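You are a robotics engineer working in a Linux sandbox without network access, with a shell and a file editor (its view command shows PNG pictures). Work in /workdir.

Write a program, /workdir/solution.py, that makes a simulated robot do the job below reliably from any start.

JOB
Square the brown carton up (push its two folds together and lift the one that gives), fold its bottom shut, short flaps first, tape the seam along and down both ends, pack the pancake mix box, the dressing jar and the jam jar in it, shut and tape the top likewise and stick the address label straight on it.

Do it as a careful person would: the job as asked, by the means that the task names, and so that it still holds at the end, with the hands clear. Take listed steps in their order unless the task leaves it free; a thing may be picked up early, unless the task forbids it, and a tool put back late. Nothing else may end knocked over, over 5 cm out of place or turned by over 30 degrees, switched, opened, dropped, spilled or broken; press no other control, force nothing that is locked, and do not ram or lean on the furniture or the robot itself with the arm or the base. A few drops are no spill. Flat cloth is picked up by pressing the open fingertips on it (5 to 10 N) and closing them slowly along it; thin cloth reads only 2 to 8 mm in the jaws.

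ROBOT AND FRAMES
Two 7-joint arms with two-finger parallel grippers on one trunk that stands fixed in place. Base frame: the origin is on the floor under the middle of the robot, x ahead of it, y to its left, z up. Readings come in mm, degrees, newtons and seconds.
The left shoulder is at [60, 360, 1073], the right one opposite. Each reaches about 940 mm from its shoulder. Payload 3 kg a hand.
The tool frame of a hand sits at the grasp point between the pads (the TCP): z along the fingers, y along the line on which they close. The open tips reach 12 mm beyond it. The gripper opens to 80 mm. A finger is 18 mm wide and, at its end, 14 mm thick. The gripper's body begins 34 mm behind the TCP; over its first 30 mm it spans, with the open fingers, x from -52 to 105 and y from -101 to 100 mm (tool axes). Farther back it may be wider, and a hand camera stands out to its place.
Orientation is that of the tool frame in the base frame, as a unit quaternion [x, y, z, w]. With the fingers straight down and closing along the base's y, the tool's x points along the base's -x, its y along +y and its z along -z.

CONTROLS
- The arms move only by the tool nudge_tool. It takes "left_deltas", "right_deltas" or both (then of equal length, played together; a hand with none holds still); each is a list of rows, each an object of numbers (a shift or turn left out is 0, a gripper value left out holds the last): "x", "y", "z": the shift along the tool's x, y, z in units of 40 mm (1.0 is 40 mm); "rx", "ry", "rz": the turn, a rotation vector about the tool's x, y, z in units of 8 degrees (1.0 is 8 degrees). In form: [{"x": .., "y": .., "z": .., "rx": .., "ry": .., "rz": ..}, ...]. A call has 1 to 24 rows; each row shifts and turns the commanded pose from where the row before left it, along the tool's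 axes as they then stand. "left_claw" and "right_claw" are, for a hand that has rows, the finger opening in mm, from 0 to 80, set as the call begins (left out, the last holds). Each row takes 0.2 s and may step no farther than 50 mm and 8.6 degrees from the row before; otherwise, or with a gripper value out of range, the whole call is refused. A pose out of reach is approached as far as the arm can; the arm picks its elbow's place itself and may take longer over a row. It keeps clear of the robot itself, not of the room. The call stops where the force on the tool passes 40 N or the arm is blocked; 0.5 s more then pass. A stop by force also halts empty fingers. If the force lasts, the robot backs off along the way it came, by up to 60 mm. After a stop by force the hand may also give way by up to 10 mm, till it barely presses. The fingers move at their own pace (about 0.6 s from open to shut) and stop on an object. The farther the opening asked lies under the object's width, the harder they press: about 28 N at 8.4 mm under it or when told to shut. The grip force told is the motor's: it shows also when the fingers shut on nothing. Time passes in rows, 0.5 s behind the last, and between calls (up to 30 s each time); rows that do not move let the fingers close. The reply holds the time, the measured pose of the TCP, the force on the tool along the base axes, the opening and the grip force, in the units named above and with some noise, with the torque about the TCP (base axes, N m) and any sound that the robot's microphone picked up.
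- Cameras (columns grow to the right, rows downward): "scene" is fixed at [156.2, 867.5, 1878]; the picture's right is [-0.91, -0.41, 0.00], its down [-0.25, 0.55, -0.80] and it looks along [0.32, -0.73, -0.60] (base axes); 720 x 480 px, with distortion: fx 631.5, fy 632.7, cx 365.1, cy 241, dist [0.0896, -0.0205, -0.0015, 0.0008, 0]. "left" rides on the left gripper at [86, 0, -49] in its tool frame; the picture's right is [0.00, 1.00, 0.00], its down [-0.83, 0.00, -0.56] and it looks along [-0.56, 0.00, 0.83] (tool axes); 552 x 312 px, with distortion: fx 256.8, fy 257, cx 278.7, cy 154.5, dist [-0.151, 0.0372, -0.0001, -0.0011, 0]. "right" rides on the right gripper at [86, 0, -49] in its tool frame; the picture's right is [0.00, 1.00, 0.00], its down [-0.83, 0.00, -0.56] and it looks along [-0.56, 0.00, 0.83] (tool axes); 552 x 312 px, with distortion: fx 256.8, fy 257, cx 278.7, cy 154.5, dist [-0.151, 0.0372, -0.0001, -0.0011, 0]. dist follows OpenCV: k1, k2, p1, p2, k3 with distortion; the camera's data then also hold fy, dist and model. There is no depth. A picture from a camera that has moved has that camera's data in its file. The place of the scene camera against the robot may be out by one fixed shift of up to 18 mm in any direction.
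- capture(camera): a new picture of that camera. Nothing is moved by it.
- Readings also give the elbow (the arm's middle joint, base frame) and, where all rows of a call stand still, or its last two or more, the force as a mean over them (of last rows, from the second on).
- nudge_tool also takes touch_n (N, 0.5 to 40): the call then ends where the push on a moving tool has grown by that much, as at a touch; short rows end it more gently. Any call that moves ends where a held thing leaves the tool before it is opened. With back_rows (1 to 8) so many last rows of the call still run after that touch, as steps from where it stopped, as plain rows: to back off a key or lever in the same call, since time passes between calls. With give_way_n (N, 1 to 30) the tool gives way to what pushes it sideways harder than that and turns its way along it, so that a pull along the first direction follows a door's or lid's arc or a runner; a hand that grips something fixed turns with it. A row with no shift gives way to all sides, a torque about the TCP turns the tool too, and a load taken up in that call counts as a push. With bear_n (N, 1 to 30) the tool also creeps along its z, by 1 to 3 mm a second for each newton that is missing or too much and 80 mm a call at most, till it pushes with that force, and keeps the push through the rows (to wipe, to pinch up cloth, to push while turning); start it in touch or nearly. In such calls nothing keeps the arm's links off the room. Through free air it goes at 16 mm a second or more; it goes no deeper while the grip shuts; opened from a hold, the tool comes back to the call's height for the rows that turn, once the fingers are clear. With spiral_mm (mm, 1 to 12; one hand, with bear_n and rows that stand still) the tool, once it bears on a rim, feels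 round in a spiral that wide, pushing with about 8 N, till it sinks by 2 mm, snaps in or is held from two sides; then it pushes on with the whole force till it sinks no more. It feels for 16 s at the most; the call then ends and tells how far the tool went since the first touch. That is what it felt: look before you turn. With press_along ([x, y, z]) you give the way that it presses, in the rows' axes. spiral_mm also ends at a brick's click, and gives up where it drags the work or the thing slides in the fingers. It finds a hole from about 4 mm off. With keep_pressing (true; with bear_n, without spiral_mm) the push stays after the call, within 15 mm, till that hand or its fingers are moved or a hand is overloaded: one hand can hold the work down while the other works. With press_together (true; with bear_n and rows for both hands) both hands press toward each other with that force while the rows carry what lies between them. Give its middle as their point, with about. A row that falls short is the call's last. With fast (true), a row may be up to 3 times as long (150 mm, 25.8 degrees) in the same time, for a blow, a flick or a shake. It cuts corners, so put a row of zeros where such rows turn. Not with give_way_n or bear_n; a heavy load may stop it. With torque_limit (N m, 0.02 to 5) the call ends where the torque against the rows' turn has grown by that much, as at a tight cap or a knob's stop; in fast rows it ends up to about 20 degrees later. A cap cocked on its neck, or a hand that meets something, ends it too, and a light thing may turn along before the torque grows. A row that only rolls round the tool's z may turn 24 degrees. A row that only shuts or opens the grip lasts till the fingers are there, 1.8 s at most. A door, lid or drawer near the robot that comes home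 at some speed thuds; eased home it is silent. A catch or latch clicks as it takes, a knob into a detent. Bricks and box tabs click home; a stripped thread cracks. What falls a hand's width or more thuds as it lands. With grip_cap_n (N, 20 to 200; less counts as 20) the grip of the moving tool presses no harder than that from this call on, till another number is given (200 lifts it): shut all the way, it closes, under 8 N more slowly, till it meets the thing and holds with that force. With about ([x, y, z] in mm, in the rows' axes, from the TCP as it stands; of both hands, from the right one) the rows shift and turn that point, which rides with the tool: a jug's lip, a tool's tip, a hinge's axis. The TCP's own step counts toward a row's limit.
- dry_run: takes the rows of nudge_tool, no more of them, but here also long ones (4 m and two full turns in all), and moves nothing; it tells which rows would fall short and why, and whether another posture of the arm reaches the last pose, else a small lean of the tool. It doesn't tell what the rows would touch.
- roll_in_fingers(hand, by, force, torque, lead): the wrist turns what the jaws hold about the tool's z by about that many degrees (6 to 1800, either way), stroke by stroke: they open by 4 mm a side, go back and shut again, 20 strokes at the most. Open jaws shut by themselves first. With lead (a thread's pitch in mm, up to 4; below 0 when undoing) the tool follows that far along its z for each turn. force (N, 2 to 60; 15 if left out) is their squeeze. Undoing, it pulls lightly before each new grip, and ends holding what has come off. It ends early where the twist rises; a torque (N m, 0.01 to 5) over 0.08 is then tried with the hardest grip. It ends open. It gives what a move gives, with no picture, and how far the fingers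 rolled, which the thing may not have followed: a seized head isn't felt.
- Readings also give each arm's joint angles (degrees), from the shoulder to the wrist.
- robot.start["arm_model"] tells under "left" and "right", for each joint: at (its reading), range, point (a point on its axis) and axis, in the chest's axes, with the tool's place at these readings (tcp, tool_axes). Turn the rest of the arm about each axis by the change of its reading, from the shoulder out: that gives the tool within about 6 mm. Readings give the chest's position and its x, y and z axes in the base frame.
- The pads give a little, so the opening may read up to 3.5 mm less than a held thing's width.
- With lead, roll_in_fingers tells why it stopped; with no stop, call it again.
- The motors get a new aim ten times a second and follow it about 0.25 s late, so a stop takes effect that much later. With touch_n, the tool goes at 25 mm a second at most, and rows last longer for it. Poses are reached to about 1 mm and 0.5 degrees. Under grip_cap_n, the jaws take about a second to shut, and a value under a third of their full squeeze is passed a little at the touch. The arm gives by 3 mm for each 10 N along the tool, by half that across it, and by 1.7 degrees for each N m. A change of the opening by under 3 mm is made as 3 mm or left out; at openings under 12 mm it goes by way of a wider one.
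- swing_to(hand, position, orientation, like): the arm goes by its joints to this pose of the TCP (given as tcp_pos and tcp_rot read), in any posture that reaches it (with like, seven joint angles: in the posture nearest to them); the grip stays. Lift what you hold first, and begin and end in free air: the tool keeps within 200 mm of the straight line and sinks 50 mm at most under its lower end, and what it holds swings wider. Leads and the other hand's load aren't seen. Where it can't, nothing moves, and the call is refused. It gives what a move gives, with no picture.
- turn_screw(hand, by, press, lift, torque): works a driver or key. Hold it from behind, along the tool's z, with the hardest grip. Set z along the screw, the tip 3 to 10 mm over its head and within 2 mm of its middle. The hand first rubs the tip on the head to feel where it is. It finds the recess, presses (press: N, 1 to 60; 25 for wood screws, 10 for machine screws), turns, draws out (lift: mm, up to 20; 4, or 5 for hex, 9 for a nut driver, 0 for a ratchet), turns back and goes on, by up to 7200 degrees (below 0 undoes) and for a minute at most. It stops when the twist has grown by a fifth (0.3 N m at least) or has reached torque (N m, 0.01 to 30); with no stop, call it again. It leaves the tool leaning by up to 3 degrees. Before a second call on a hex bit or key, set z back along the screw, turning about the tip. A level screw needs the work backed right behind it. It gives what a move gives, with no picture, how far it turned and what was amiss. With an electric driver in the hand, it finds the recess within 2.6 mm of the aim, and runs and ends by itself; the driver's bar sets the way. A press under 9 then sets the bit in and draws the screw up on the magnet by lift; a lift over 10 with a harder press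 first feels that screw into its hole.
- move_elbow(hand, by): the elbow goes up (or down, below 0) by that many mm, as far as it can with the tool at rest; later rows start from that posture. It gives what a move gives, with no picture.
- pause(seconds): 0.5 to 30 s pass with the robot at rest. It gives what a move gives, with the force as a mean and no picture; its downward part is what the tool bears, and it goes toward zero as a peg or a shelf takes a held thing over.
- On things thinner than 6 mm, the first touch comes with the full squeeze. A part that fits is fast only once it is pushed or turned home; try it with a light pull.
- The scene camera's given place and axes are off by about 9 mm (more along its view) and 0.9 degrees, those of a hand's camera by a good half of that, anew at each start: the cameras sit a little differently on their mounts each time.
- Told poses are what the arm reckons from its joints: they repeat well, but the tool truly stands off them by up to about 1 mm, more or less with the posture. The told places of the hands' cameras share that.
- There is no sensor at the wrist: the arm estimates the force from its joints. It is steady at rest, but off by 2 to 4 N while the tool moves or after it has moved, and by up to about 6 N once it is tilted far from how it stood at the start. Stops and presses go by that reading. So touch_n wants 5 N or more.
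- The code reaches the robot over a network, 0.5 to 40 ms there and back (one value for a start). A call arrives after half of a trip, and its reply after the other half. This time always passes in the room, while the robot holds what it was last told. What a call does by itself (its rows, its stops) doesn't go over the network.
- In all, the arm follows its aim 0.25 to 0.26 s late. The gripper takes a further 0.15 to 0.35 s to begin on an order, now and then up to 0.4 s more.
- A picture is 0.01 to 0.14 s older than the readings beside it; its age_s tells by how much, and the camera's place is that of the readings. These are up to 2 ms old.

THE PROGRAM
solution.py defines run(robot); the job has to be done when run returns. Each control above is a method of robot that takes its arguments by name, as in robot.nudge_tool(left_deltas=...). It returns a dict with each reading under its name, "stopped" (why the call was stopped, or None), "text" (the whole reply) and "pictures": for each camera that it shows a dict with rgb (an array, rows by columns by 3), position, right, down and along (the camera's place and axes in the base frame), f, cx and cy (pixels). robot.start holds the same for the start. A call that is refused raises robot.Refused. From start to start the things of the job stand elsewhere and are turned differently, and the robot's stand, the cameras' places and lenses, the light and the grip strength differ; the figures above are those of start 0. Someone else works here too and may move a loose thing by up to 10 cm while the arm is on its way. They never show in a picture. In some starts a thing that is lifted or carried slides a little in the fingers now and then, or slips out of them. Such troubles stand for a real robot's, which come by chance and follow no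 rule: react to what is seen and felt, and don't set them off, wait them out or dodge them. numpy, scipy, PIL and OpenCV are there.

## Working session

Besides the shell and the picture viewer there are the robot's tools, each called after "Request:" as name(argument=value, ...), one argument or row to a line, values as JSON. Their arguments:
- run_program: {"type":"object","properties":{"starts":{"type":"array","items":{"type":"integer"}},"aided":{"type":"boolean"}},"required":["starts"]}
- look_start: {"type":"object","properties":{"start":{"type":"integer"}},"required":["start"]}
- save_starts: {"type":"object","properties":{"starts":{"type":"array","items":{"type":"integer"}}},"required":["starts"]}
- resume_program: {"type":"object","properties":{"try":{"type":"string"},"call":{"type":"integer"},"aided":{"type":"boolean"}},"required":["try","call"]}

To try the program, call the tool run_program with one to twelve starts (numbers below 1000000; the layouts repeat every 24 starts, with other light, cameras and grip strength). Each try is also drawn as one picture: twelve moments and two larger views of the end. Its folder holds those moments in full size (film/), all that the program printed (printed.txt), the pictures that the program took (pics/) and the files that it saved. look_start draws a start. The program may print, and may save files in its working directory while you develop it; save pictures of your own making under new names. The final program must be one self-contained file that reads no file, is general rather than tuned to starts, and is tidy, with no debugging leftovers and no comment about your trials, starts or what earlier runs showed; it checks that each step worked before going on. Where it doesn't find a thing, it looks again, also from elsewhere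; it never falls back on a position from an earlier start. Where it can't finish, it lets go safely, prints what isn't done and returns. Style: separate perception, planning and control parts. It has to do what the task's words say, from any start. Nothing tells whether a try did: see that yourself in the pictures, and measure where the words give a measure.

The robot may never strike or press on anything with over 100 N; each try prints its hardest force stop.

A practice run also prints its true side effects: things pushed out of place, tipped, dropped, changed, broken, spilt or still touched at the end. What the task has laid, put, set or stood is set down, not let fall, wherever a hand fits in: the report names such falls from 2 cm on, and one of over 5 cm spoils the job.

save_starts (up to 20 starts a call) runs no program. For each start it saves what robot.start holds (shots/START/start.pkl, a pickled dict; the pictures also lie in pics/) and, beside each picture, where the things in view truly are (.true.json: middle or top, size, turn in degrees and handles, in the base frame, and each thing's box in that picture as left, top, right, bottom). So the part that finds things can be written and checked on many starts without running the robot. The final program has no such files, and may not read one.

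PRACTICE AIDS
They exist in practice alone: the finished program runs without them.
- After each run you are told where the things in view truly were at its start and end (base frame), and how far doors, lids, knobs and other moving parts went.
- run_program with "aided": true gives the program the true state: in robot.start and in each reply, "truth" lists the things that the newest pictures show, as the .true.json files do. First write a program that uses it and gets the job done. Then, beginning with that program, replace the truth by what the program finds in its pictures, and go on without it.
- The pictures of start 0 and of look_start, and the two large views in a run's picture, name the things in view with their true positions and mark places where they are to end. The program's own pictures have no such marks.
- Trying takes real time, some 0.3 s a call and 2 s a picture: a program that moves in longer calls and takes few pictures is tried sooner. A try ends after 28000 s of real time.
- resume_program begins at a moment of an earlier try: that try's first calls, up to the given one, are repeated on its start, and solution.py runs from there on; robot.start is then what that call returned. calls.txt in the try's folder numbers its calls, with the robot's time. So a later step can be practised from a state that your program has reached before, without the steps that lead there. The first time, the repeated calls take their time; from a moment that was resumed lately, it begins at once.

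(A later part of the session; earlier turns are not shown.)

```bash
cd /workdir; cat src/60_job.py
```

```text
# =============================================================================================
# Control: the job
# =============================================================================================

TRIES = 3


def expect(condition, complaint):
    if not condition:
        raise Trouble(complaint)


def possible(action):
    try:
        action()
    except Trouble:
        return False
    return True


class Job:
    """The steps of the job.  Each looks first, does what is left to do, and checks what came of it."""

    def __init__(self, robot):
        self.body = Body(robot)
        self.room = Room()
        self.mover = Mover(self.body, self.room)
        self.planner = Planner(self.mover.arms, self.room)
        self.eyes = Eyes(self.room)
        self.taken = {}                 # for a hand: what it holds, and where that was taken from with which grasp
        self.holding = False            # whether the left hand holds the flaps shut
        self.gun_home = None
        self.poor_strips = 0            # strips of tape on the seam at hand that have not stuck everywhere
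        self.labelled = False
        self.surveys = itertools.count()

    def steps(self):
        return [('find the things', self.survey), ('square the carton up', self.square_up), ('stand it on its top', self.stand_up),
                ('shut and tape its bottom', self.close), ('put the tape gun aside', self.return_gun), ('turn the carton over', self.turn_over),
                ('open its top out', self.open_out), ('pack the goods', self.pack), ('raise the top flaps', self.gather),
                ('shut and tape its top', self.close), ('put the tape gun back', self.return_gun), ('stick the label on', self.label)]

    def attempt(self, step):
        """Tries a step till it works.  Returns None, or what stood against it."""
        for _ in range(TRIES):
            try:
                return step()
            except Exception as trouble:
                complaint = str(trouble)
                note('trouble', trouble)
                self.let_go()
                if self.taken:
                    break
        return complaint

    # ---- looking

    def picture(self, hand='right'):
        """A picture, with the balls of the robot that may hide things in it."""
        picture, (middles, radii) = self.body.picture(hand), self.mover.other_arm(hand)
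        fingers = finger_balls(self.body.opening(hand))
        fingers[:, :3] = self.body.pose(hand).outer(fingers[:, :3])
        return dict(picture, hand=hand, hiding=np.vstack([np.column_stack([middles[0], radii]), fingers]))

    def views(self, target, distance, slant, azimuth=None):
        """Pictures of a target from one place after another."""
        self.park('left')
        azimuth = bearing(self.planner.out_from('right', target)) if azimuth is None else azimuth
        for aside, slanting, farther in OTHER_VIEWS:
            pose = viewpoint(target, azimuth + aside, slant + slanting, distance + farther)
            if possible(lambda: self.mover.reach('right', [pose], claw=80)):
                yield self.picture()

    def find(self, name):
        place = self.room.places[name]
        for picture in self.views(place.p + 50 * Z, 290, 8 if self.room.carton.holds(place) else 28):
            if self.eyes.locate(name, picture):
                return self.room.places[name]
        raise Trouble('the %s is not to be seen' % name)

    def inspect(self, expected=None, *others):
        """Looks at the carton, which should be as expected, or else like one of the others.  A lying tube is looked into."""
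        carton = self.room.carton = expected or self.room.carton
        top = max(solid.corners()[:, 2].max() for solid in carton.solids())
        pictures = []
        for picture in (self.views(carton.pose.at(0, 0, 70), 350, 48, carton.floor().yaw) if carton.lies() and carton.skew > 10
                        else self.views(carton.pose.at_height(top - 30).p, 330, 20)):
            pictures = pictures[-1:] + [picture]
            if self.eyes.inspect(pictures, others):
                return self.room.carton
        raise Trouble('the carton is not to be seen')

    def approach(self, name, plan, claw):
        """Takes a hand to the start of the path that plan makes for a thing, till the thing is seen to be still there.

        Returns the hand, its path, and how the thing lies off from where the path was made for."""
        places, hidden = self.room.places, False
        for _ in range(4):
            (hand, path), before = plan(), places[name]
            self.park(OTHER[hand])
            self.mover.reach(hand, path, (name, CARTON) if self.room.carton.holds(path[-1]) else (name,), claw)
            seen = self.eyes.locate(name, self.picture(hand))
            if (seen or hidden) and places[name].distance_to(before) < 16 and places[name].angle_to(before) < 10:
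                places[name] = places[name] if hand == 'right' else before
                return hand, path, places[name] @ before.inverse()
            hidden = self.find(name).distance_to(before) < 5 and not seen
        raise Trouble('the %s does not stay where it was seen' % name)

    def survey(self):
        """Looks round till all things are found, then from all sides to learn how the camera sits."""
        pictures, again = [], next(self.surveys)
        self.room.places.clear()
        self.park('left')

        def look(target, azimuth, slant, distance):
            if possible(lambda: self.mover.reach('right', [viewpoint(target, azimuth + 14 * again, slant - 8 * again, distance)])):
                pictures.append(self.picture())
        for count, (ahead, aside, azimuth) in enumerate(SURVEY_VIEWS, 1):
            look((self.room.places.get(TABLE) or BEFORE_ROBOT).at(ahead, aside, 0), azimuth, 35, 480)
            if count >= 3 and self.eyes.survey(pictures):
                break
        else:
            raise Trouble('not all things are to be seen')
        for azimuth, slant, distance in CALIBRATING_VIEWS:
            look(self.room.carton.pose.p, azimuth, slant, distance)
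        self.eyes.calibrate(pictures)

    # ---- getting clear

    def park(self, hand):
        if self.body.aim[hand].distance_to(PARKS[hand]) > 60 and not (hand == 'left' and self.holding):
            expect(self.mover.park(hand), 'the %s hand finds no way back' % hand)

    def take(self, hand, name, grasp, width, claw):
        """Comes down on a thing and grips it."""
        body = self.body
        body.go(hand, grasp.raised(35), step=20)
        expect(not body.go(hand, grasp, step=5, touch_n=10), 'the fingers met something beside the %s' % name)
        expect(abs(body.grip(hand, claw) - width) < 5, 'the %s is not in the fingers' % name)
        self.taken[hand] = name, self.room.places.pop(name), grasp, width
        self.mover.loads[hand] = load_balls(name, self.taken[hand][1].inverse() @ grasp)

    def release(self, hand, height):
        """Opens a hand; what it held is taken to be under it, at this height."""
        name, place, grasp, width = self.taken.pop(hand)
        place = self.body.pose(hand) @ grasp.inverse() @ place
        self.room.places[name] = Pose.upright(place.p, place.yaw).at_height(height)
        self.mover.loads[hand] = NO_LOAD
        self.body.grip(hand, max(width + 14, 50))

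    def set_down(self, hand, pose):
        name, place, grasp, _ = self.taken[hand]
        self.body.go(hand, pose.at_height(min(self.body.aim[hand].p[2], pose.p[2] + 30)), step=20)
        expect(self.body.go(hand, pose.raised(-9), step=2, touch_n=8), 'there is nothing under the %s' % name)
        self.release(hand, (pose @ grasp.inverse() @ place).p[2])

    def put_back(self, hand):
        _, place, grasp, width = self.taken[hand]
        if abs(self.body.opening(hand) - width) < 8:
            if self.body.aim[hand].distance_to(grasp) > 20:
                self.mover.reach(hand, [grasp.raised(100), grasp], (*self.room.places, CARTON), step=25)
            self.set_down(hand, grasp)
        else:
            self.release(hand, place.p[2])
        self.body.go(hand, self.body.aim[hand].raised(90), step=20)

    def let_go(self):
        """Puts back what the hands hold and takes them clear."""
        body = self.body
        self.holding = False
        body.rest()
        for hand in ('right', 'left'):
            pose = body.aim[hand]
            if hand not in self.taken and pose.p[2] < PARKS[hand].p[2] - 30:
                possible(lambda: body.go(hand, pose.backed(30).raised(15), pose.backed(30).raised(90), claw=max(30, body.opening(hand)), step=10))
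            elif hand in self.taken and pose.distance_to(self.taken[hand][2]) > 20:
                possible(lambda: body.go(hand, pose.at_height(min(pose.p[2] + 130, max(pose.p[2], PARKS[hand].p[2]))), step=10))
        for hand in sorted(HANDS, key=lambda hand: hand in self.taken):
            if hand not in self.taken or possible(lambda: self.put_back(hand)):
                possible(lambda: self.park(hand))

    # ---- the goods

    def loose_goods(self):
        return [name for name in GOODS if name in self.room.places and not self.room.carton.holds(self.room.places[name])]

    def carry(self, name, plan):
        """Takes a good and sets it down at the end of the path that plan makes.  If it slips, it is taken again."""
        body, width = self.body, PANCAKE_SIZE[1] if name == PANCAKE else 2 * JAR_RADIUS
        self.find(name)
        for _ in range(TRIES):
            hand, path, change = self.approach(name, plan, 76)
            try:
                self.take(hand, name, change @ path[1], width, width - 12)
                body.go(hand, body.aim[hand].raised(14), step=5)
                body.go(hand, *path[2:-1], step=25, swivel=6)
                expect(abs(body.opening(hand) - width) < 5, 'the %s has slipped out of the fingers' % name)
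                self.set_down(hand, path[-1])
            except Trouble as trouble:
                note('trouble', trouble)
                self.let_go()
                if name in self.room.places and not self.room.carton.holds(self.find(name)):
                    continue
                return
            body.go(hand, body.aim[hand].at_height(max(pose.p[2] for pose in path)), step=25)
            return
        raise Trouble('the %s cannot be carried' % name)

    def shift(self, wanted, plan, space):
        """Shifts one of the wanted goods as plan says, or else another that keeps the hands from it."""
        planner, places = self.planner, self.room.places

        def choices():
            yield from ((name, functools.partial(plan, name)) for name in wanted)
            for blocked in wanted:
                others = sorted(set(self.loose_goods()) - {blocked}, key=lambda name: places[name].distance_to(places[blocked]))
                for group in [[name] for name in others] + [others]:
                    with self.room.without(group):
                        helps = possible(lambda: plan(blocked))
                    yield from ((name, functools.partial(planner.freeing, name, blocked, space)) for name in group if helps)
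        for name, choice in choices():
            if possible(choice):
                return self.carry(name, choice)
        raise Trouble('the %s cannot be shifted' % wanted[0])

    def clear(self, space):
        """Sets aside the goods that stand in the working space."""
        planner, places = self.planner, self.room.places
        for _ in range(8):
            wanted = [name for name in self.loose_goods() if planner.in_way(name, places[name], space)]
            if not wanted:
                return
            self.shift(sorted(wanted, key=lambda name: -places[name].p[1]), lambda name: planner.clearing(name, space), space)
        raise Trouble('the goods do not get out of the way')

    def pack(self):
        """The pancake box goes in first, since the hand needs the empty carton for it."""
        planner = self.planner
        for _ in range(10):
            waiting = [PANCAKE] if PANCAKE in self.loose_goods() else self.loose_goods()
            if waiting:
                self.inspect()
                ready = next((name for name in waiting if possible(lambda: planner.packing(name))), None)
                if ready:
                    self.carry(ready, lambda: planner.packing(ready))
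                    self.find(ready)
                else:
                    self.shift(waiting, lambda name: planner.fetching(name, NO_LOAD), NO_LOAD)
        expect(not self.loose_goods(), 'not all goods are in the carton')
        for name in GOODS:
            del self.room.places[name]

    # ---- the carton

    def make_room(self):
        """Slides the flat carton to where both hands get at its folds, and clears the table round it."""
        body, planner = self.body, self.planner
        for _ in range(4):
            floor = self.room.carton.floor()
            goal = floor if planner.foldable(floor, 4) else planner.fold_start()
            self.clear(planner.working_space(goal))
            if goal is not floor:
                path = riding(flat_press(floor, 3), [floor, floor.toward(goal, 1.05)])
                self.mover.reach('right', [path[0].raised(60)] + path, (CARTON,), 80)
                body.go('right', path[0].raised(8), step=15)
                body.go('right', path[0], step=2)
                body.go('right', path[1], step=5, swivel=1)
                body.go('right', path[1].raised(60))
            if self.inspect(Carton.lying(goal, 2)).floor().distance_to(floor) < 5 and goal is floor:
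                return
        raise Trouble('the flat carton does not slide')

    def lift_fold(self):
        """Both hands push the folds together and raise the right one, till the walls stand square."""
        body, carton, goal = self.body, self.room.carton, self.planner.fold_goal()
        approach, lift = fold_approach(carton.floor(), carton.skew), fold_lift(carton.floor(), goal, carton.skew)
        after = {'left': fold_release(goal), 'right': fold_arc(goal, 90, 133)}
        for hand in ('right', 'left'):
            self.mover.reach(hand, approach[hand] + lift[hand] + after[hand], (CARTON,), 30)
        self.room.carton = carton.sheared(45)
        body.move({hand: path[1:2] for hand, path in approach.items()}, step=20)
        body.move({hand: path[2:] for hand, path in approach.items()}, step=4)
        for part, step, least in ((slice(1), 2, 10), (slice(7), 5, 5)):
            body.move({hand: path[part] for hand, path in lift.items()}, step=step, swivel=2)
            note('lift', (body.force('left'), body.force('right')))
            expect(carton.skew > 10 or (body.force('left') - body.force('right')) @ goal.y > least, 'the fingers have missed the folds')
        body.move({hand: path[min(7, len(path) - 1):] for hand, path in lift.items()}, step=5, swivel=2)
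        self.room.carton = Carton.lying(goal, 90)
        expect(body.force('right')[2] > 4, 'the fold has not come up')
< truncated lines 290-375 >
...ht')
            mover.reach('right', [hold.raised(90), hold], (CARTON,), 80)
            body.go('right', hold.raised(65))
            for pose, opening in (short_hold(carton, angle) for angle in (54, 60, 66, 73, 81, 90)):
                body.go('right', pose, claw=opening, step=4)
            self.room.carton = carton.with_flap(FAR, 90).with_flap(NEAR, 90)
        fold, rest = long_folding(carton, 'left', first, max(38, first)), long_folding(carton, 'left', max(38, first), 85)
        above = [fold[0].raised(20).moved(carton.pose.y * 60), fold[0].raised(20), fold[0].raised(9)]
        mover.reach('left', above + fold, (CARTON,), 0, later=rest + [seam_press(carton), side_press(carton)])
        self.press_along('left', above[1:], fold)
        if first < 35:
            body.go('right', hold.backed(25), step=5)
            body.go('right', hold.backed(150))
        body.go('left', *rest, step=5)
        self.room.carton = self.room.carton.with_flap(LEFT, 85)

    def fold_long_flaps(self):
        """The flaps shut together, so that neither comes down on the other's fingertips.  The left hand ends astride the seam."""
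        self.fold_left_flap()
        body, carton = self.body, self.room.carton
        fold, together = long_folding(carton, 'right', carton.upper[RIGHT], 55), {hand: long_folding(carton, hand, 55, 90) for hand in HANDS}
        above = [fold[0].raised(40), fold[0].raised(9)]
        self.mover.reach('right', above + fold + together['right'], (CARTON,), 0)
        self.press_along('right', above, fold)
        body.go('left', *long_folding(carton, 'left', 85, 55), step=5)
        body.move(together, step=5)
        body.go('left', seam_press(carton), claw=30, step=3, swivel=4)
        body.go('right', together['right'][-1].raised(12), step=4)
        body.go('right', together['right'][-1].backed(110))
        self.holding = True
        expect(self.inspect(carton.changed(upper=SHUT, skew=np.clip(carton.skew, 87.8, 92.2))).upper == SHUT, 'the flaps are not shut')

    def hold_seam(self):
        press = seam_press(self.room.carton)
        self.park('right')
        self.mover.reach('left', [press.raised(70), press], (CARTON,), 30, later=[side_press(self.room.carton)])
        expect(not self.body.go('left', press.raised(24), step=5, touch_n=12), 'the flaps are not shut')
        self.body.go('left', press, step=2)
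        self.holding = True

    def close(self):
        self.stage_gun()
        carton = self.room.carton
        if self.inspect(carton, carton.changed(upper=SPRUNG, taped=False)).upper == SHUT:
            self.hold_seam()
        else:
            self.centre()
            self.fold_short_flaps()
            self.centre()
            self.fold_long_flaps()
        self.tape()

    def tip(self):
        """Both hands squeeze the carton between its long walls and give it a quarter turn."""
        body, carton, site = self.body, self.room.carton, self.planner.site()
        down, inward, turning, outward, up = parts = quarter_turn(carton, site)
        self.mover.reach_both({hand: [pose for paths in parts for pose in paths[hand]] for hand in HANDS}, (CARTON,), {'left': 0, 'right': 80})
        body.move(down, step=20)
        body.move(inward, step=2)
        expect((body.force('left') - body.force('right')) @ carton.pose.y > 14, 'the fingers have missed the walls')
        body.move(turning, step=7, swivel=3)
        body.move(outward, step=3)
        body.move(up)
        self.inspect(tipped(carton, site), carton)

    def turn_over(self):
        carton = self.room.carton
        self.inspect(carton, *([] if carton.lower == SHUT else [tipped(carton, self.planner.site())]))
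        for _ in range(4):
            if self.room.carton.lower != SHUT:
                self.clear(self.planner.working_space())
                self.tip()
        expect(self.room.carton.lower == SHUT, 'the carton does not turn over')

    def push_flaps(self, above, pairs):
        """Both hands come down beside two opposite flaps and push them at once, so that the carton stays put."""
        paths = by_hand(pairs)
        self.mover.reach_both({hand: [path[0].raised(above)] + path for hand, path in paths.items()}, (CARTON,),
                              dict.fromkeys(HANDS, 50))
        self.body.move(paths, step=8)
        self.body.move({hand: [path[-1].raised(above)] for hand, path in paths.items()})

    def open_out(self):
        """Sets the goods ready, then bends the long flaps far out to let the hand in."""
        planner = self.planner
        self.centre()
        space = planner.working_space()
        for name in GOODS * 2:
            place, fetch = self.room.places[name], functools.partial(planner.fetching, space=space)
            if not planner.takeable(name, place, 6) or not planner.packable(name, place, 4) and possible(lambda: fetch(name)):
                self.shift([name], fetch, space)
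        self.clear(space)
        self.inspect()
        self.centre()
        carton = self.room.carton
        self.push_flaps(50, [long_spread(carton, angle) for angle in np.r_[span(14, -135, 10), -135, -135, span(-120, -30, 15)]])
        carton = self.inspect(carton.with_flap(LEFT, -68).with_flap(RIGHT, -68))
        expect(max(carton.upper[LEFT], carton.upper[RIGHT]) < -55, 'the long flaps are not open wide')

    def gather(self):
        carton = self.inspect()
        first = min(carton.upper[LEFT], carton.upper[RIGHT]) - 12
        pairs = [long_gather(carton, angle) for angle in np.r_[span(first, 18, 10), span(8, -22, 10)]]
        beside = {hand: pose.moved(carton.pose.y * SIDES[hand] * 22) for hand, pose in pairs[0].items()}
        self.push_flaps(70, [beside] + pairs)
        carton = self.inspect(carton.with_flap(LEFT, -6).with_flap(RIGHT, -6))
        expect(min(carton.upper[LEFT], carton.upper[RIGHT]) > -18, 'the long flaps have not come up')

    # ---- taping

    def slide_gun(self, way):
        """Slides the gun by its knob along the way, or a part of it.  Where the knob is out of reach, the fingertips press on the roll."""
        body, start = self.body, self.room.places[GUN]
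        path, pinched = self.planner.gun_dragging(way)
        self.park('left')
        self.mover.reach('right', path, (GUN,), 50 if pinched else 18)
        if self.eyes.locate(GUN, self.picture()) and self.room.places[GUN].distance_to(start) > 12:
            return
        self.gun_home = self.gun_home or start
        self.press_along('right', path[1:2], [path[2]] * 2)
        if not pinched or abs(body.grip('right', KNOB_WIDTH - 9) - KNOB_WIDTH) < 4:
            body.go('right', *path[3:-1], step=6 if pinched else 3, swivel=3)
            self.room.places[GUN] = path[-2] @ path[2].inverse() @ start
        else:
            note('knob', body.opening('right'))
        if pinched:
            body.grip('right', 50)
        body.go('right', body.aim['right'].raised(50), step=15)

    def stage_gun(self):
        """Slides the gun to where its handle can be taken."""
        for _ in range(7):
            self.find(GUN)
            if self.planner.gun_ready():
                return
            self.slide_gun(self.planner.gun_fetching())
        raise Trouble('the tape gun does not come within reach')

    def take_gun(self):
        """Returns how the gun lies in the fingers when they have just shut on it."""
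        places = self.room.places
        self.stage_gun()
        self.approach(GUN, lambda: ('right', [(places[GUN] @ GUN_HOLD).raised(by) for by in (90, 0, 110)]), 50)
        self.gun_home, grip = self.gun_home or places[GUN], places[GUN] @ GUN_HOLD
        self.take('right', GUN, grip, HANDLE_WIDTH, 0)
        seat = self.eyes.gun_seat(self.picture())
        snap(self, 'seat')
        self.body.go('right', grip.raised(14), step=5)
        self.body.go('right', grip.raised(100), step=20)
        return seat

    def bring_gun(self):
        """Brings the gun to the far end of the carton, anew if it slips.  Returns how far it has sunk out of the fingers."""
        lid = self.room.carton.lid()
        far, top, near, cut = taping(lid)
        above, start = far[0].moved(lid.x * 28 + Z * 100), far[0].moved(lid.x * 15)
        for tolerance in (9, 12, 20, 60):
            seat = self.take_gun()
            self.body.go('left', seam_press(self.room.carton), step=2)
            if abs(self.body.opening('right') - HANDLE_WIDTH) < 5:
                self.mover.reach('right', [above, start] + far + top[:5], (CARTON,), step=25, later=top[5:] + near + cut)
                self.body.go('right', start, step=10)
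                self.body.settle('right')
                at_grip, at_roller = self.eyes.gun_seat(self.picture()) - seat
                note('sunk', (round(at_grip, 1), round(at_roller, 1), seat))
                snap(self, 'start')
                if abs(self.body.opening('right') - HANDLE_WIDTH) < 5 and abs(at_grip) < 8 and abs(at_roller - at_grip) < tolerance:
                    return at_grip if abs(at_grip) > 2.5 else 0
                self.body.go('right', above, step=20)
            self.put_back('right')
        raise Trouble('the tape gun does not stay in the fingers')

    def return_gun(self):
        places = self.room.places
        for count in range(7):
            if self.find(GUN).distance_to(self.gun_home) < 20 + 3 * count and places[GUN].angle_to(self.gun_home) < 12 + 1.5 * count:
                return
            self.slide_gun(self.planner.gun_returning(self.gun_home))
        raise Trouble('the tape gun does not go back to its place')

    def roll_tape(self, far, top, near):
        """Runs the roller over the carton.  Returns whether tape was heard to rip off the roll all the way, unbroken."""
        body, carton = self.body, self.room.carton
        ahead, aside = carton.pose.x, side_press(carton)
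        body.hear()
        self.press_along('right', [far[0].moved(ahead * 12)], far[:3], step=3)
        first = body.hear()
        body.go('right', *far[3:], step=3)
        body.go('right', *top[:5], step=4)
        body.go('left', body.aim['left'].raised(19), step=5)
        body.go('left', body.aim['left'].moved(carton.pose.y * 40 + Z * 30), aside.raised(39), claw=40)
        self.press_along('left', [aside.raised(18)], [aside] * 2)
        body.go('right', *top[5:], step=5, swivel=2)
        body.go('right', *near[:-2], step=3, swivel=3)
        middle = body.hear()
        body.go('right', *near[-2:], step=3)
        last = body.hear()
        note('rips', [''.join(w[0] for w in part) for part in (first, middle, last)])
        return 'rip' in first and middle.count('rip') >= 11 and 'snap' not in middle and 'rip' in last

    def cut_tape(self, cut):
        """Turns the blade to the near end and creeps on till the tape snaps.  Returns whether it did."""
        body, box = self.body, self.room.carton.pose
        body.go('right', *cut, step=6, swivel=3)
        for ahead in range(8, 30, 2):
            if 'snap' in body.sounds:
                break
            body.go('right', cut[-1].moved(box.x * ahead), step=2)
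        note('cut', (ahead, body.sounds))
        body.go('right', cut[-1].moved(-box.x * 25), step=5)
        body.go('right', cut[-1].moved(-box.x * 25 - box.y * 170).at_height(1080), step=20)
        return 'snap' in body.hear()

    def tape(self):
        """Lays one strip.  After a strip that has not stuck everywhere, the next is pressed on harder."""
        body, lid = self.body, self.room.carton.lid()
        *tracks, cut = taping(lid, self.bring_gun(), 1.5 * self.poor_strips)
        stuck = self.roll_tape(*tracks)
        carton = self.room.carton = self.room.carton.changed(taped=True)
        snap(self, 'near')
        severed = self.cut_tape(cut)
        body.go('left', body.aim['left'].moved(lid.y * 30 + Z * 60))
        self.holding = False
        self.park('left')
        self.put_back('right')
        self.poor_strips = 0 if stuck else self.poor_strips + 1
        expect(stuck and severed, 'the tape has not stuck all along the seam and down both ends')
        expect(self.inspect(carton, carton.changed(upper=SPRUNG, taped=False)).taped, 'the tape does not hold')

    # ---- labelling

    def find_label(self):
        """Where the label lies on the lid, in the lid's frame; or None."""
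        lid = self.inspect().lid()
        for picture in itertools.islice(self.views(lid.p, 260, 15), 3):
            place = self.eyes.seek_label(picture)
            if place:
                return lid.inverse() @ place
        return None

    def lay_label(self):
        body, lid = self.body, self.room.carton.lid()
        self.find(FEEDER)
        _, peel, change = self.approach(FEEDER, self.planner.peeling, 50)
        path = label_laying(lid, np.sign(peel[0].x @ self.room.places[FEEDER].y))
        body.go('right', change @ peel[1], step=5)
        body.grip('right', 0)
        body.go('right', *(change @ pose for pose in peel[2:]), step=5)
        self.mover.loads['right'] = LABEL_BALLS
        try:
            self.mover.reach('right', path, (CARTON,), step=15)
        finally:
            self.mover.loads['right'] = NO_LOAD
        snap(self, 'over')
        body.go('right', *path[1:], step=4)
        self.labelled = True
        pin, away = label_pin(lid, 5), label_pin(lid, -50).moved(lid.y * 50)
        self.mover.reach('left', [away, pin], (CARTON,), 0)
        self.press_along('left', [label_pin(lid, -25), label_pin(lid, -12)], [pin] * 2)
        snap(self, 'pinned')
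        body.go('right', path[-1].raised(4), claw=12)
        body.rest(1)
        body.go('right', path[-1].raised(4).backed(40), step=3)
        snap(self, 'left')
        body.go('left', label_pin(lid, -25), away, step=10)
        self.park('left')
        body.go('right', path[-1].raised(70).backed(60), step=10)

    def press_label(self):
        lid, stops = self.room.carton.lid(), span(48, -48, 16)
        self.mover.reach('right', [label_dab(lid, stops[0], -50), label_dab(lid, stops[-1], 0)], (CARTON,), 24)
        for along in stops:
            self.press_along('right', [label_dab(lid, along, -8)], [label_dab(lid, along, depth) for depth in (5, 5, -8)])
        self.body.go('right', label_dab(lid, stops[-1], -80))

    def label(self):
        self.inspect()
        if not self.labelled:
            self.lay_label()
        self.press_label()
        place = self.find_label()
        note('label', place and (place.p, place.yaw))
        self.labelled = place is not None
        expect(self.labelled, 'the label is not on the carton')
        expect(abs(wrap(place.yaw, 180)) < 10, 'the label is askew')


def run(robot):
    job = Job(robot)
    steps = job.steps()
    for done, (_, step) in enumerate(steps):
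        complaint = job.attempt(step)
        if complaint:
            print('Stopped because %s.  Not done: %s.' % (complaint, '; '.join(task for task, _ in steps[done:])))
            return
    job.let_go()
```

```bash
cd /workdir; sed -n 286,378p src/60_job.py
```

```text
            expect(carton.skew > 10 or (body.force('left') - body.force('right')) @ goal.y > least, 'the fingers have missed the folds')
        body.move({hand: path[min(7, len(path) - 1):] for hand, path in lift.items()}, step=5, swivel=2)
        self.room.carton = Carton.lying(goal, 90)
        expect(body.force('right')[2] > 4, 'the fold has not come up')
        body.go('left', *after['left'][:2], step=3)
        body.go('left', *after['left'][2:])

    def square_up(self):
        """The creases are bent well past square, since they spring back."""
        body = self.body
        if self.room.carton.skew > 10:
            self.inspect()
        if self.room.carton.skew < 10:
            self.make_room()
        if self.room.carton.skew < 75:
            self.lift_fold()
        else:
            touch = fold_arc(self.room.carton.floor(), self.room.carton.skew, 133)
            self.mover.reach('right', [touch[0].raised(60)] + touch, (CARTON,), 30)
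            body.go('right', touch[0].raised(10), step=10)
        floor = self.room.carton.floor()
        body.go('right', *fold_arc(floor, self.room.carton.skew, 133), step=4)
        body.rest(6)
        back = fold_arc(floor, 130, 92)
        body.go('right', *back, step=5)
        body.go('right', back[-1].moved(30 * Z - 8 * floor.y))
        expect(abs(self.inspect(Carton.lying(floor, 90)).skew - 90) < 7, 'the carton is not square')

    def stand_up(self):
        body, carton = self.body, self.room.carton
        if carton.stands():
            self.inspect()
            return
        poses = standing_up(carton, self.planner.site())
        paths = ([pinch.moved(carton.pose.z * 45)] + riding(pinch, [carton.pose] + poses)
                 for pinch in (flap_pinch(carton, aside, camera) for aside in (20, 40, 60) for camera in (1, -1)))
        path = self.planner.best(paths, CARTON, hand='left')
        self.park('right')
        self.mover.reach('left', path, (CARTON,), 30)
        body.go('left', path[1], step=8)
        expect(1 < body.grip('left', 0) < 7, 'the flap is not in the fingers')
        body.go('left', *path[2:-1], step=15, swivel=4)
        body.go('left', path[-1], step=2)
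        expect(body.opening('left') > 1, 'the carton has slipped out of the fingers')
        self.room.carton = carton.changed(pose=poses[-1].raised(1.5))
        body.grip('left', 30)
        body.go('left', path[-1].raised(60))
        self.inspect()

    def press_along(self, hand, above, path, step=5):
        """Comes down on the first pose of a path and follows it."""
        self.body.go(hand, *above, step=10)
        self.body.go(hand, path[0], step=2)
        self.body.go(hand, *path[1:], step=step)

    def ride_flap(self, above, path):
        self.mover.reach('right', above + path, (CARTON,), 0)
        self.press_along('right', above, path)

    def centre(self):
        """Slides the standing carton to its site, if it has wandered off and has a flap up to take it by."""
        body = self.body
        for _ in range(3):
            carton = self.room.carton
            goal = self.planner.site().at_height(carton.pose.p[2])
            if np.all(np.abs(goal.inner(carton.pose.p)) < (10, 18, 1)) and goal.angle_to(carton.pose) < 3.5 or abs(carton.upper[RIGHT]) > 25:
                return
            path = self.planner.best((flap_slide(carton, goal, camera) for camera in (1, -1)), CARTON)
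            self.mover.reach('right', path, (CARTON,), 30)
            body.go('right', path[1], step=8)
            expect(1 < body.grip('right', 0) < 7, 'the flap is not in the fingers')
            body.go('right', *path[2:], step=5, swivel=2)
            body.grip('right', 30)
            body.go('right', path[-1].backed(50))
            self.inspect(carton.changed(pose=goal))

    def fold_short_flaps(self):
        for wall in (FAR, NEAR):
            if self.room.carton.upper[wall] < 35:
                above, fold, leaving = short_folding(self.room.carton, wall)
                self.ride_flap(above, fold)
                self.body.go('right', *leaving, step=8)
                expect(self.inspect(self.room.carton.with_flap(wall, 55)).upper[wall] > 35, 'a short flap has not folded')

    def fold_left_flap(self):
        """The right hand holds the short flaps down till the left flap lies over them."""
        body, mover, carton = self.body, self.mover, self.room.carton
        (hold, _), first = short_hold(carton, 90), carton.upper[LEFT]
        if first < 35:
            self.park('right')
            mover.reach('right', [hold.raised(90), hold], (CARTON,), 80)
            body.go('right', hold.raised(65))
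            for pose, opening in (short_hold(carton, angle) for angle in (54, 60, 66, 73, 81, 90)):
```

```bash
cd /workdir; cat src/50_body.py; cat dev/harness.py
```

```text
# =============================================================================================
# Control: moving the arms
# =============================================================================================

class Refusal(Trouble):
    """The robot would not do what it was asked, and has not moved."""


class Body:
    """The robot's readings and its plain moves."""

    ROWS = 24           # in one call

    def __init__(self, robot):
        self.robot = robot
        self.reading = dict(robot.start)
        self.aim = {hand: self.pose(hand) for hand in HANDS}
        self.sounds = []

    def ask(self, control, **arguments):
        try:
            reply = getattr(self.robot, control)(**arguments)
        except self.robot.Refused as refusal:
            raise Refusal('the robot refused: %s' % refusal) from refusal
        self.reading.update(reply)
        self.sounds += [word for line in re.findall('^heard.*', reply['text'], re.MULTILINE) for word in re.findall('rip|snap', line)]
        if reply['stopped']:
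            self.aim = {hand: self.pose(hand) for hand in HANDS}
            if 'touch_n' not in arguments:
                raise Trouble(reply['stopped'])
        return reply

    def hear(self):
        """The sounds of the tape since they were last asked for."""
        sounds, self.sounds = self.sounds, []
        return sounds

    def pose(self, hand):
        *axis, w = self.reading[hand + '_tcp_rot']
        size = np.linalg.norm(axis) + 1e-12
        return Pose(self.reading[hand + '_tcp_pos'], from_rotvec(np.array(axis) / size * 2 * math.atan2(size, w)))

    def force(self, hand):
        return np.array(self.reading[hand + '_contact_force'], float)

    def joints(self, hand):
        return np.array([self.reading[hand + '_joint angles']], float)

    def opening(self, hand):
        return self.reading[hand + '_width']

    @staticmethod
    def rows(start, path):
        rows = []
        for before, after in zip([start] + path, path):
            change = before.inverse() @ after
            values = np.concatenate([change.p / 40, np.degrees(to_rotvec(change.R)) / 8])
            rows.append(dict(zip(('x', 'y', 'z', 'rx', 'ry', 'rz'), values.tolist())))
        return rows

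    def move(self, paths, step=45, swivel=8, claws=None, **options):
        """Takes the hands through equally long lists of poses.  Returns whether a touch ended the move."""
        hands = list(paths)
        filled = dict(zip(hands, subdivide([[self.aim[hand]] + list(paths[hand]) for hand in hands], step, swivel)))
        openings = {hand + '_claw': float(width) for hand, width in (claws or {}).items()}
        for first in range(0, len(filled[hands[0]]), self.ROWS):
            parts = {hand: filled[hand][first:first + self.ROWS] for hand in hands}
            deltas = {hand + '_deltas': self.rows(self.aim[hand], parts[hand]) for hand in hands}
            reply = self.ask('nudge_tool', **deltas, **openings, **options)
            if reply['stopped']:
                return True
            short = [hand for hand in hands if self.pose(hand).angle_to(parts[hand][-1]) > 8
                     or self.pose(hand).distance_to(parts[hand][-1]) > (12 if hand + ' hand out of reach' in reply['text'] else 22)]
            self.aim.update({hand: self.pose(hand) if hand in short else parts[hand][-1] for hand in hands})
            if short:
                raise Trouble('the %s hand fell short' % short[0])
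        return False

    def go(self, hand, *path, claw=None, **options):
        return self.move({hand: path}, claws=None if claw is None else {hand: claw}, **options)

    def settle(self, hand, trust=0):
        """Rows only tell changes, so the aim strays.  A hand in free air shows where it is, and less surely how it is turned."""
        self.aim[hand] = Pose(self.pose(hand).p, self.aim[hand].toward(self.pose(hand), trust).R)

    def grip(self, hand, width):
        self.ask('nudge_tool', **{hand + '_deltas': [{}], hand + '_claw': float(width)})
        return self.opening(hand)

    def picture(self, hand):
        return self.ask('capture', camera=hand)['pictures'][hand]

    def rest(self, seconds=0.5):
        self.ask('pause', seconds=seconds)

    def swing(self, hand, pose, posture):
        """Takes an arm to a posture.  Returns whether the robot would."""
        spin = to_rotvec(pose.R)
        angle = np.linalg.norm(spin) + 1e-12
        quaternion = (spin / angle * math.sin(angle / 2)).tolist() + [math.cos(angle / 2)]
        try:
            self.ask('swing_to', hand=hand, position=pose.p.tolist(), orientation=quaternion, like=posture.tolist())
        except Refusal:
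            return False
        self.aim[hand] = self.pose(hand)
        return True

    def falls_short(self, hand, path):
        """Whether the robot itself expects this hand to fall short somewhere on a path."""
        rows = self.rows(self.aim[hand], list(path)[:self.ROWS])
        try:
            return 'fall short' in self.robot.dry_run(**{hand + '_deltas': rows})['text']
        except self.robot.Refused:
            return False


class Mover:
    """Brings a hand through free air to where a path begins, in a posture that can follow the path."""

    def __init__(self, body, room):
        self.body, self.room = body, room
        chest = Pose(body.reading['chest position'], np.array(body.reading['chest axes'], float).T)
        self.arms = {hand: Arm(body.reading['arm_model'][hand], chest) for hand in HANDS}
        self.loads = {hand: NO_LOAD for hand in HANDS}

    def other_arm(self, hand, spare=0):
        """The other arm's balls; the robot keeps a little farther off the thick links."""
        middles, radii = self.arms[OTHER[hand]].balls(self.body.joints(OTHER[hand]), self.carried(OTHER[hand]))
        return middles, radii + spare + 6 * (radii > 45)

    def reach(self, hand, path, handled=(), claw=None, step=45, beside=None, later=()):
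        """Goes to path[0], if need be by way of the parking place.

        The rest of the path may touch the things in handled.  It has to pass the other arm, or the balls beside.
        The poses in later come after it, once the other arm has moved."""
        if claw is not None and abs(claw - self.body.opening(hand)) > 3:
            self.body.grip(hand, claw)
        solids, beside = self.room.solids(*handled), beside or self.other_arm(hand, 0 if len(path) > 1 else 20)

        def rate(q):
            rating = self.arms[hand].rate(q, path, solids, self.carried(hand), beside) - (0 if len(path) > 1 else 8)
            return np.minimum(rating, self.arms[hand].rate(q, [*path, *later], solids, self.carried(hand))) if later else rating
        if not self.travel(hand, path[0], rate, step) or len(path) > 1 and rate(self.body.joints(hand))[0] < -3:
            feasible = rate(self.arms[hand].postures(path[0])).max(initial=0) > 0
            if not (feasible and self.park(hand, step) and self.travel(hand, path[0], rate, step)):
                raise Trouble('the %s hand finds no way there' % hand)

    def park(self, hand, step=45):
        """Takes a hand out of the way, with its arm in a plain posture."""
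        def rate(q):
            return np.maximum(40 - np.abs(q[:, [2, 4]]).max(axis=1) / 2, 1)
        for _ in range(6):
            if self.travel(hand, PARKS[hand], rate, step):
                return True
            freer = self.routes(hand).escape()
            if not freer:
                break
            self.body.go(hand, freer, step=10)
        return False

    def carried(self, hand):
        return np.vstack([self.loads[hand], finger_balls(self.body.opening(hand))])

    def routes(self, hand):
        return Routes(self.arms[hand], self.body.joints(hand), self.body.aim[hand], self.room.solids(), self.carried(hand), self.other_arm(hand))

    def travel(self, hand, goal, rate, step):
        """Takes the best route to a pose.  Returns whether there was one."""
        body = self.body
        for before, posture, after in self.routes(hand).toward(goal, rate):
            if posture is None and body.falls_short(hand, after):
                continue
            if posture is not None:
                body.go(hand, *before, step=step)
                if not body.swing(hand, after[0], posture):
                    continue
            body.go(hand, *after, step=step)
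            body.settle(hand, 0 if len(self.loads[hand]) else 0.3)
            return True
        return False

    def reach_both(self, paths, handled, claws):
        """Brings both hands to where their paths begin, in postures that leave room for each other."""
        paths = {hand: paths[hand][:1] + filled for hand, filled in zip(paths, subdivide(list(paths.values()), *STRIDE))}
        left, right = self.arms['left'], self.arms['right']
        postures = left.postures(paths['left'][0])
        ratings = left.rate(postures, paths['left'], self.room.solids(*handled))
        if ratings.max(initial=0) <= 0:
            raise Trouble('the left hand cannot reach there')
        likely = postures[[np.argmax(ratings - np.abs(postures - self.body.joints('left')).max(axis=1) / 20)]]
        self.reach('right', paths['right'], handled, claws['right'], beside=left.sweep(likely, paths['left']))
        self.reach('left', paths['left'], handled, claws['left'], beside=right.sweep(self.body.joints('right'), paths['right']))



import time, json, pickle, traceback
np.set_printoptions(precision=1, suppress=True, linewidth=200)
_print = print
def print(*a):
    with open('log.txt', 'a') as f: _print(*a, file=f)
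    if a and str(a[0]) in ('FAIL', 'DONE'): _print(*a)
TRUE_NAMES = {GUN: 'red tape gun', LABEL: 'address label'}
pk = lambda P: P and (P.p, P.R)
def packed_room(room):
    c = room.carton
    return dict(places={k: pk(v) for k, v in room.places.items()}, centred=1, carton=c and dict(pose=pk(c.pose), upper=c.upper, lower=c.lower, skew=c.skew, taped=c.taped))
class Logger(Eyes):
    def attach(s, job):
        s.job, s.T, s.n, s.tally, s.calls = job, {}, 0, '', 0; b = job.body; ask = b.ask
        def asked(control, **k):
            rep = ask(control, **k); s.calls += 1
            if rep.get('pictures'): s.T = {t['name']: t for t in rep.get('truth', [])}
            if rep['stopped'] and 'touch_n' not in k: print('    stopped', str(rep['stopped'])[:90], 'call', s.calls, *[(h[0], b.pose(h).p, b.force(h), b.opening(h), b.joints(h)[0].round()) for h in HANDS if h + '_deltas' in k or k.get('hand') == h])
            if 'short' in rep['text']: print('    SHORT', [l[:200] for l in rep['text'].split('\n') if 'short' in l], rep.get('left_joint angles'), rep.get('right_joint angles'))
            if 'thud' in rep['text']: print('    THUD t%.0f' % rep['clock'])
            elif any(l.startswith('heard') and 'rip' not in l for l in rep['text'].split('\n')): print('    heard t%.0f' % rep['clock'], [l[:100] for l in rep['text'].split('\n') if l.startswith('heard')])
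            return rep
        b.ask = asked
    def report(s, name, thing, views, shown, agreeing): s.tally += ' %s %d/%d' % (name[:4], agreeing.sum(), np.sum(shown))
    def keep(s, kind, name, views, prior):
        s.n += 1; j = s.job
        vs = [{**{k: v for k, v in view.items() if k != 'rgb'}, 'png': cv2.imencode('.png', view['rgb'])[1]} for view in views]
        pickle.dump(dict(kind=kind, name=name, views=vs, prior=prior, after=packed_room(s.room), truth=s.T, mount=pk(s.mounts['right']), home=pk(j.gun_home), holding=j.holding,
                         tool=pk(j.body.pose('right')), q={h: j.body.joints(h) for h in HANDS}, w={h: j.body.opening(h) for h in HANDS}, opening=j.body.opening('right'), clock=j.body.reading['clock']), open('look%03d.pkl' % s.n, 'wb'))
        out = '  %3d t%.0f' % (s.n, j.body.reading['clock']); return out
    def off(s, name):
        t, P = s.T.get(TRUE_NAMES.get(name, name)), s.room.places.get(name)
        if not t or not P: return ''
        return 'err(%.1f %.1f %.1f)%s' % (*(P.p[:2] - t['centre'][:2]), 0 if 'jar' in name else wrap(P.yaw - t['yaw'], 90), ' TILT %s' % t['tilt'] if t['tilt'] else '')
    def carton_off(s):
        c = s.room.carton; F = [t for n, t in s.T.items() if n.endswith('flap') and 'pivot' in t]; W = [t for n, t in s.T.items() if n.endswith('wall')]
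        if not F: return ''
        keys = [(k, e) for k in range(4) for e in (1, -1)]; H = np.array([c.flap(k, end=e).p for k, e in keys]); idx = [np.linalg.norm(H - t['pivot'], axis=1).argmin() for t in F]
        d = np.mean([H[i] - t['pivot'] for t, i in zip(F, idx)], axis=0); up = {keys[i][0]: t['now'] for t, i in zip(F, idx) if keys[i][1] > 0}
        return 'err%s true %s%s' % (d, ' '.join('%.0f' % up[k] if k in up else '-' for k in range(4)) if c.stands() else '', ' skew %.1f' % (180 - W[0]['now'] if 'back' in W[0]['name'] else W[0]['now']) if W else '')
    def survey(s, views):
        s.tally = ''; prior = packed_room(s.room); ok = Eyes.survey(s, views)
        print(s.keep('survey', None, views, prior) if not ok else ' ', 'survey', len(views), ok, s.tally); return ok
    def calibrate(s, views):
        s.tally = ''; prior = packed_room(s.room); Eyes.calibrate(s, views); m = s.mounts['right']
        print(s.keep('calibrate', None, views, prior), len(views), s.tally, 'mount', m.p, np.degrees(to_rotvec(m.R)), *['%s %s %.0f' % (n[:4], P.p[:2], P.yaw) for n, P in s.room.places.items()])
    def moved(s, prior, but):
        return ' '.join('GLANCE %s %s' % (n, P.p[:2] - prior['places'][n][0][:2]) for n, P in s.room.places.items() if n != but and np.abs(P.p - prior['places'][n][0]).max() > 1)
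    def locate(s, name, view, *a):
        s.tally = ''; prior = packed_room(s.room); ok = Eyes.locate(s, name, view, *a); P = s.room.places[name]; by = np.linalg.norm(P.p - prior['places'][name][0])
        print(s.keep('locate', name, [view], prior), view['hand'][0], '' if ok else 'MISS', s.tally, P.p[:2], round(P.yaw), s.off(name), 'BY %.0f' % by if by > 8 else '', s.moved(prior, name)); return ok
    def seek_label(s, view):
        s.tally = ''; P = Eyes.seek_label(s, view); t = s.T.get('address label'); lid = s.room.carton.lid()
        print(s.keep('label', LABEL, [view], packed_room(s.room)), s.tally, t and (lid.inner(t['centre']), wrap(t['yaw'] - lid.yaw, 90), t['tilt'])); return P
    def inspect(s, views, *a):
        s.tally = ''; prior = packed_room(s.room); ok = Eyes.inspect(s, views, *a); c = s.room.carton; P = c.floor() if c.lies() else c.pose if c.stands() else pivot(c, 0); by = np.linalg.norm(c.pose.p - prior['carton']['pose'][0])
        print(s.keep('inspect', None, views, prior), '' if ok else 'MISS', s.tally, P.p[:2], '%.1f' % P.yaw, np.round(c.upper).astype(int) if c.stands() else '', '%.1f' % c.skew, s.carton_off(), 'BY %.0f' % by if by > 8 else '', s.moved(prior, None)); return ok
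JOBS = []
def dev_job(robot, resume=None):
    job = Job(robot); JOBS.append(job); job.eyes = Logger(job.room); job.eyes.attach(job); b = job.body
    if resume:
        b.rest(); b.aim = {h: b.pose(h) for h in HANDS}; d = resume['after']; c = d['carton']
        job.room.places.update({n: Pose(*P) for n, P in d['places'].items()}); job.room.carton = Carton(Pose(*c['pose']), c['upper'], c['lower'], c['skew'], c.get('taped', False))
        job.eyes.mounts['right'] = Pose(*resume['mount']); job.gun_home = resume['home'] and Pose(*resume['home']); job.holding = resume['holding']
    return job
def st(job, tag=''):
    b = job.body; print(tag, 't%.0f' % b.reading['clock'], *[f"{h[0].upper()} {b.pose(h).p} F{b.force(h)} w{b.opening(h)}" for h in HANDS])
def chk(job, tag=''):
    b = job.body; F = [b.force(h) for h in HANDS]; b.picture('scene'); print('   ', tag, job.eyes.carton_off(), *F)
def snap(job, tag):
    b = job.body; F = [b.force(h) for h in HANDS]; view = job.picture(); e = job.eyes; t = e.T.get('red tape gun' if 'right' in job.taken else 'address label')
    print(e.keep('snap', tag, [view], None), tag, *F, b.opening('right'), t and ((b.pose('right') if 'right' in job.taken else job.room.carton.lid()).inner(t['centre']), t['tilt'], round(t['yaw'])))
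def note(tag, e):
    if tag != 'trouble': return print('  NOTE', tag, e)
    J = JOBS[-1]; print(J.eyes.keep('trouble', str(e), [], None), 'state', *[J.body.joints(h)[0].round() for h in HANDS])
    print('  TROUBLE', e, [(f.name, f.lineno) for f in traceback.extract_tb(e.__traceback__)[1:] if f.name not in ('go', 'move', 'expect')])
def steps(job, first=0, last=99):
    for k, (task, step) in list(enumerate(job.steps()))[first:last + 1]:
        print('==', k, step.__name__, round(job.body.reading['clock']), 'call', job.eyes.calls)
        try: complaint = job.attempt(step)
        except Exception as e: complaint = traceback.format_exc()
        if complaint: print('FAIL', complaint); st(job); job.body.picture('scene'); return
    if last > 90: job.let_go(); print('DONE', round(job.body.reading['clock']))

def ends(job):
    c = job.room.carton; lid = c.lid()
    for az, sl, x in ((lid.yaw + 10, 55, -108), (lid.yaw + 165, 38, 108)):
        for a, s in ((0, 0), (-25, 0), (25, -8), (-50, -8)):
            if possible(lambda: job.mover.reach('right', [viewpoint(lid.at(x, 0, -45), az + a, sl + s, 230)], claw=80)):
                print(job.eyes.keep('end', 'near' if x < 0 else 'far', [job.picture()], None), 'end', x); break
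def watch_tape(job):
    close = job.close
    def closed():
        close(); ends(job)
    closed.__name__ = 'close'; job.close = closed
```

```bash
cd /workdir; time (OMP_NUM_THREADS=1 python3 dev/fake.py 21 -q | tail -5) 
```

```text
21:1 square_up t 162 n 84 cpu  8 swings 3 gap  86 (6, 7) (11, 4) (-1, 'table') (22, 'jam j') 
21:3 close     t 469 n221 cpu 13 swings 2 gap   6 (27, 4) (2, 2) (112, 'panca') (3, 'tape ') 
21:11 label     t1194 n567 cpu  2 swings 1 gap  19 (24, 2) (9, 5) (80, 'table') (33, 'label') 
21 end 1194 567 p j G5/5(120,-56,l41,0s) G5/5(120,56,l41,0s) d p* d* j* G5/5(120,-56,l41,0s) G5/5(120,56,l41,0s)
real	1m4.372s
user	1m3.411s
sys	0m0.891s
```

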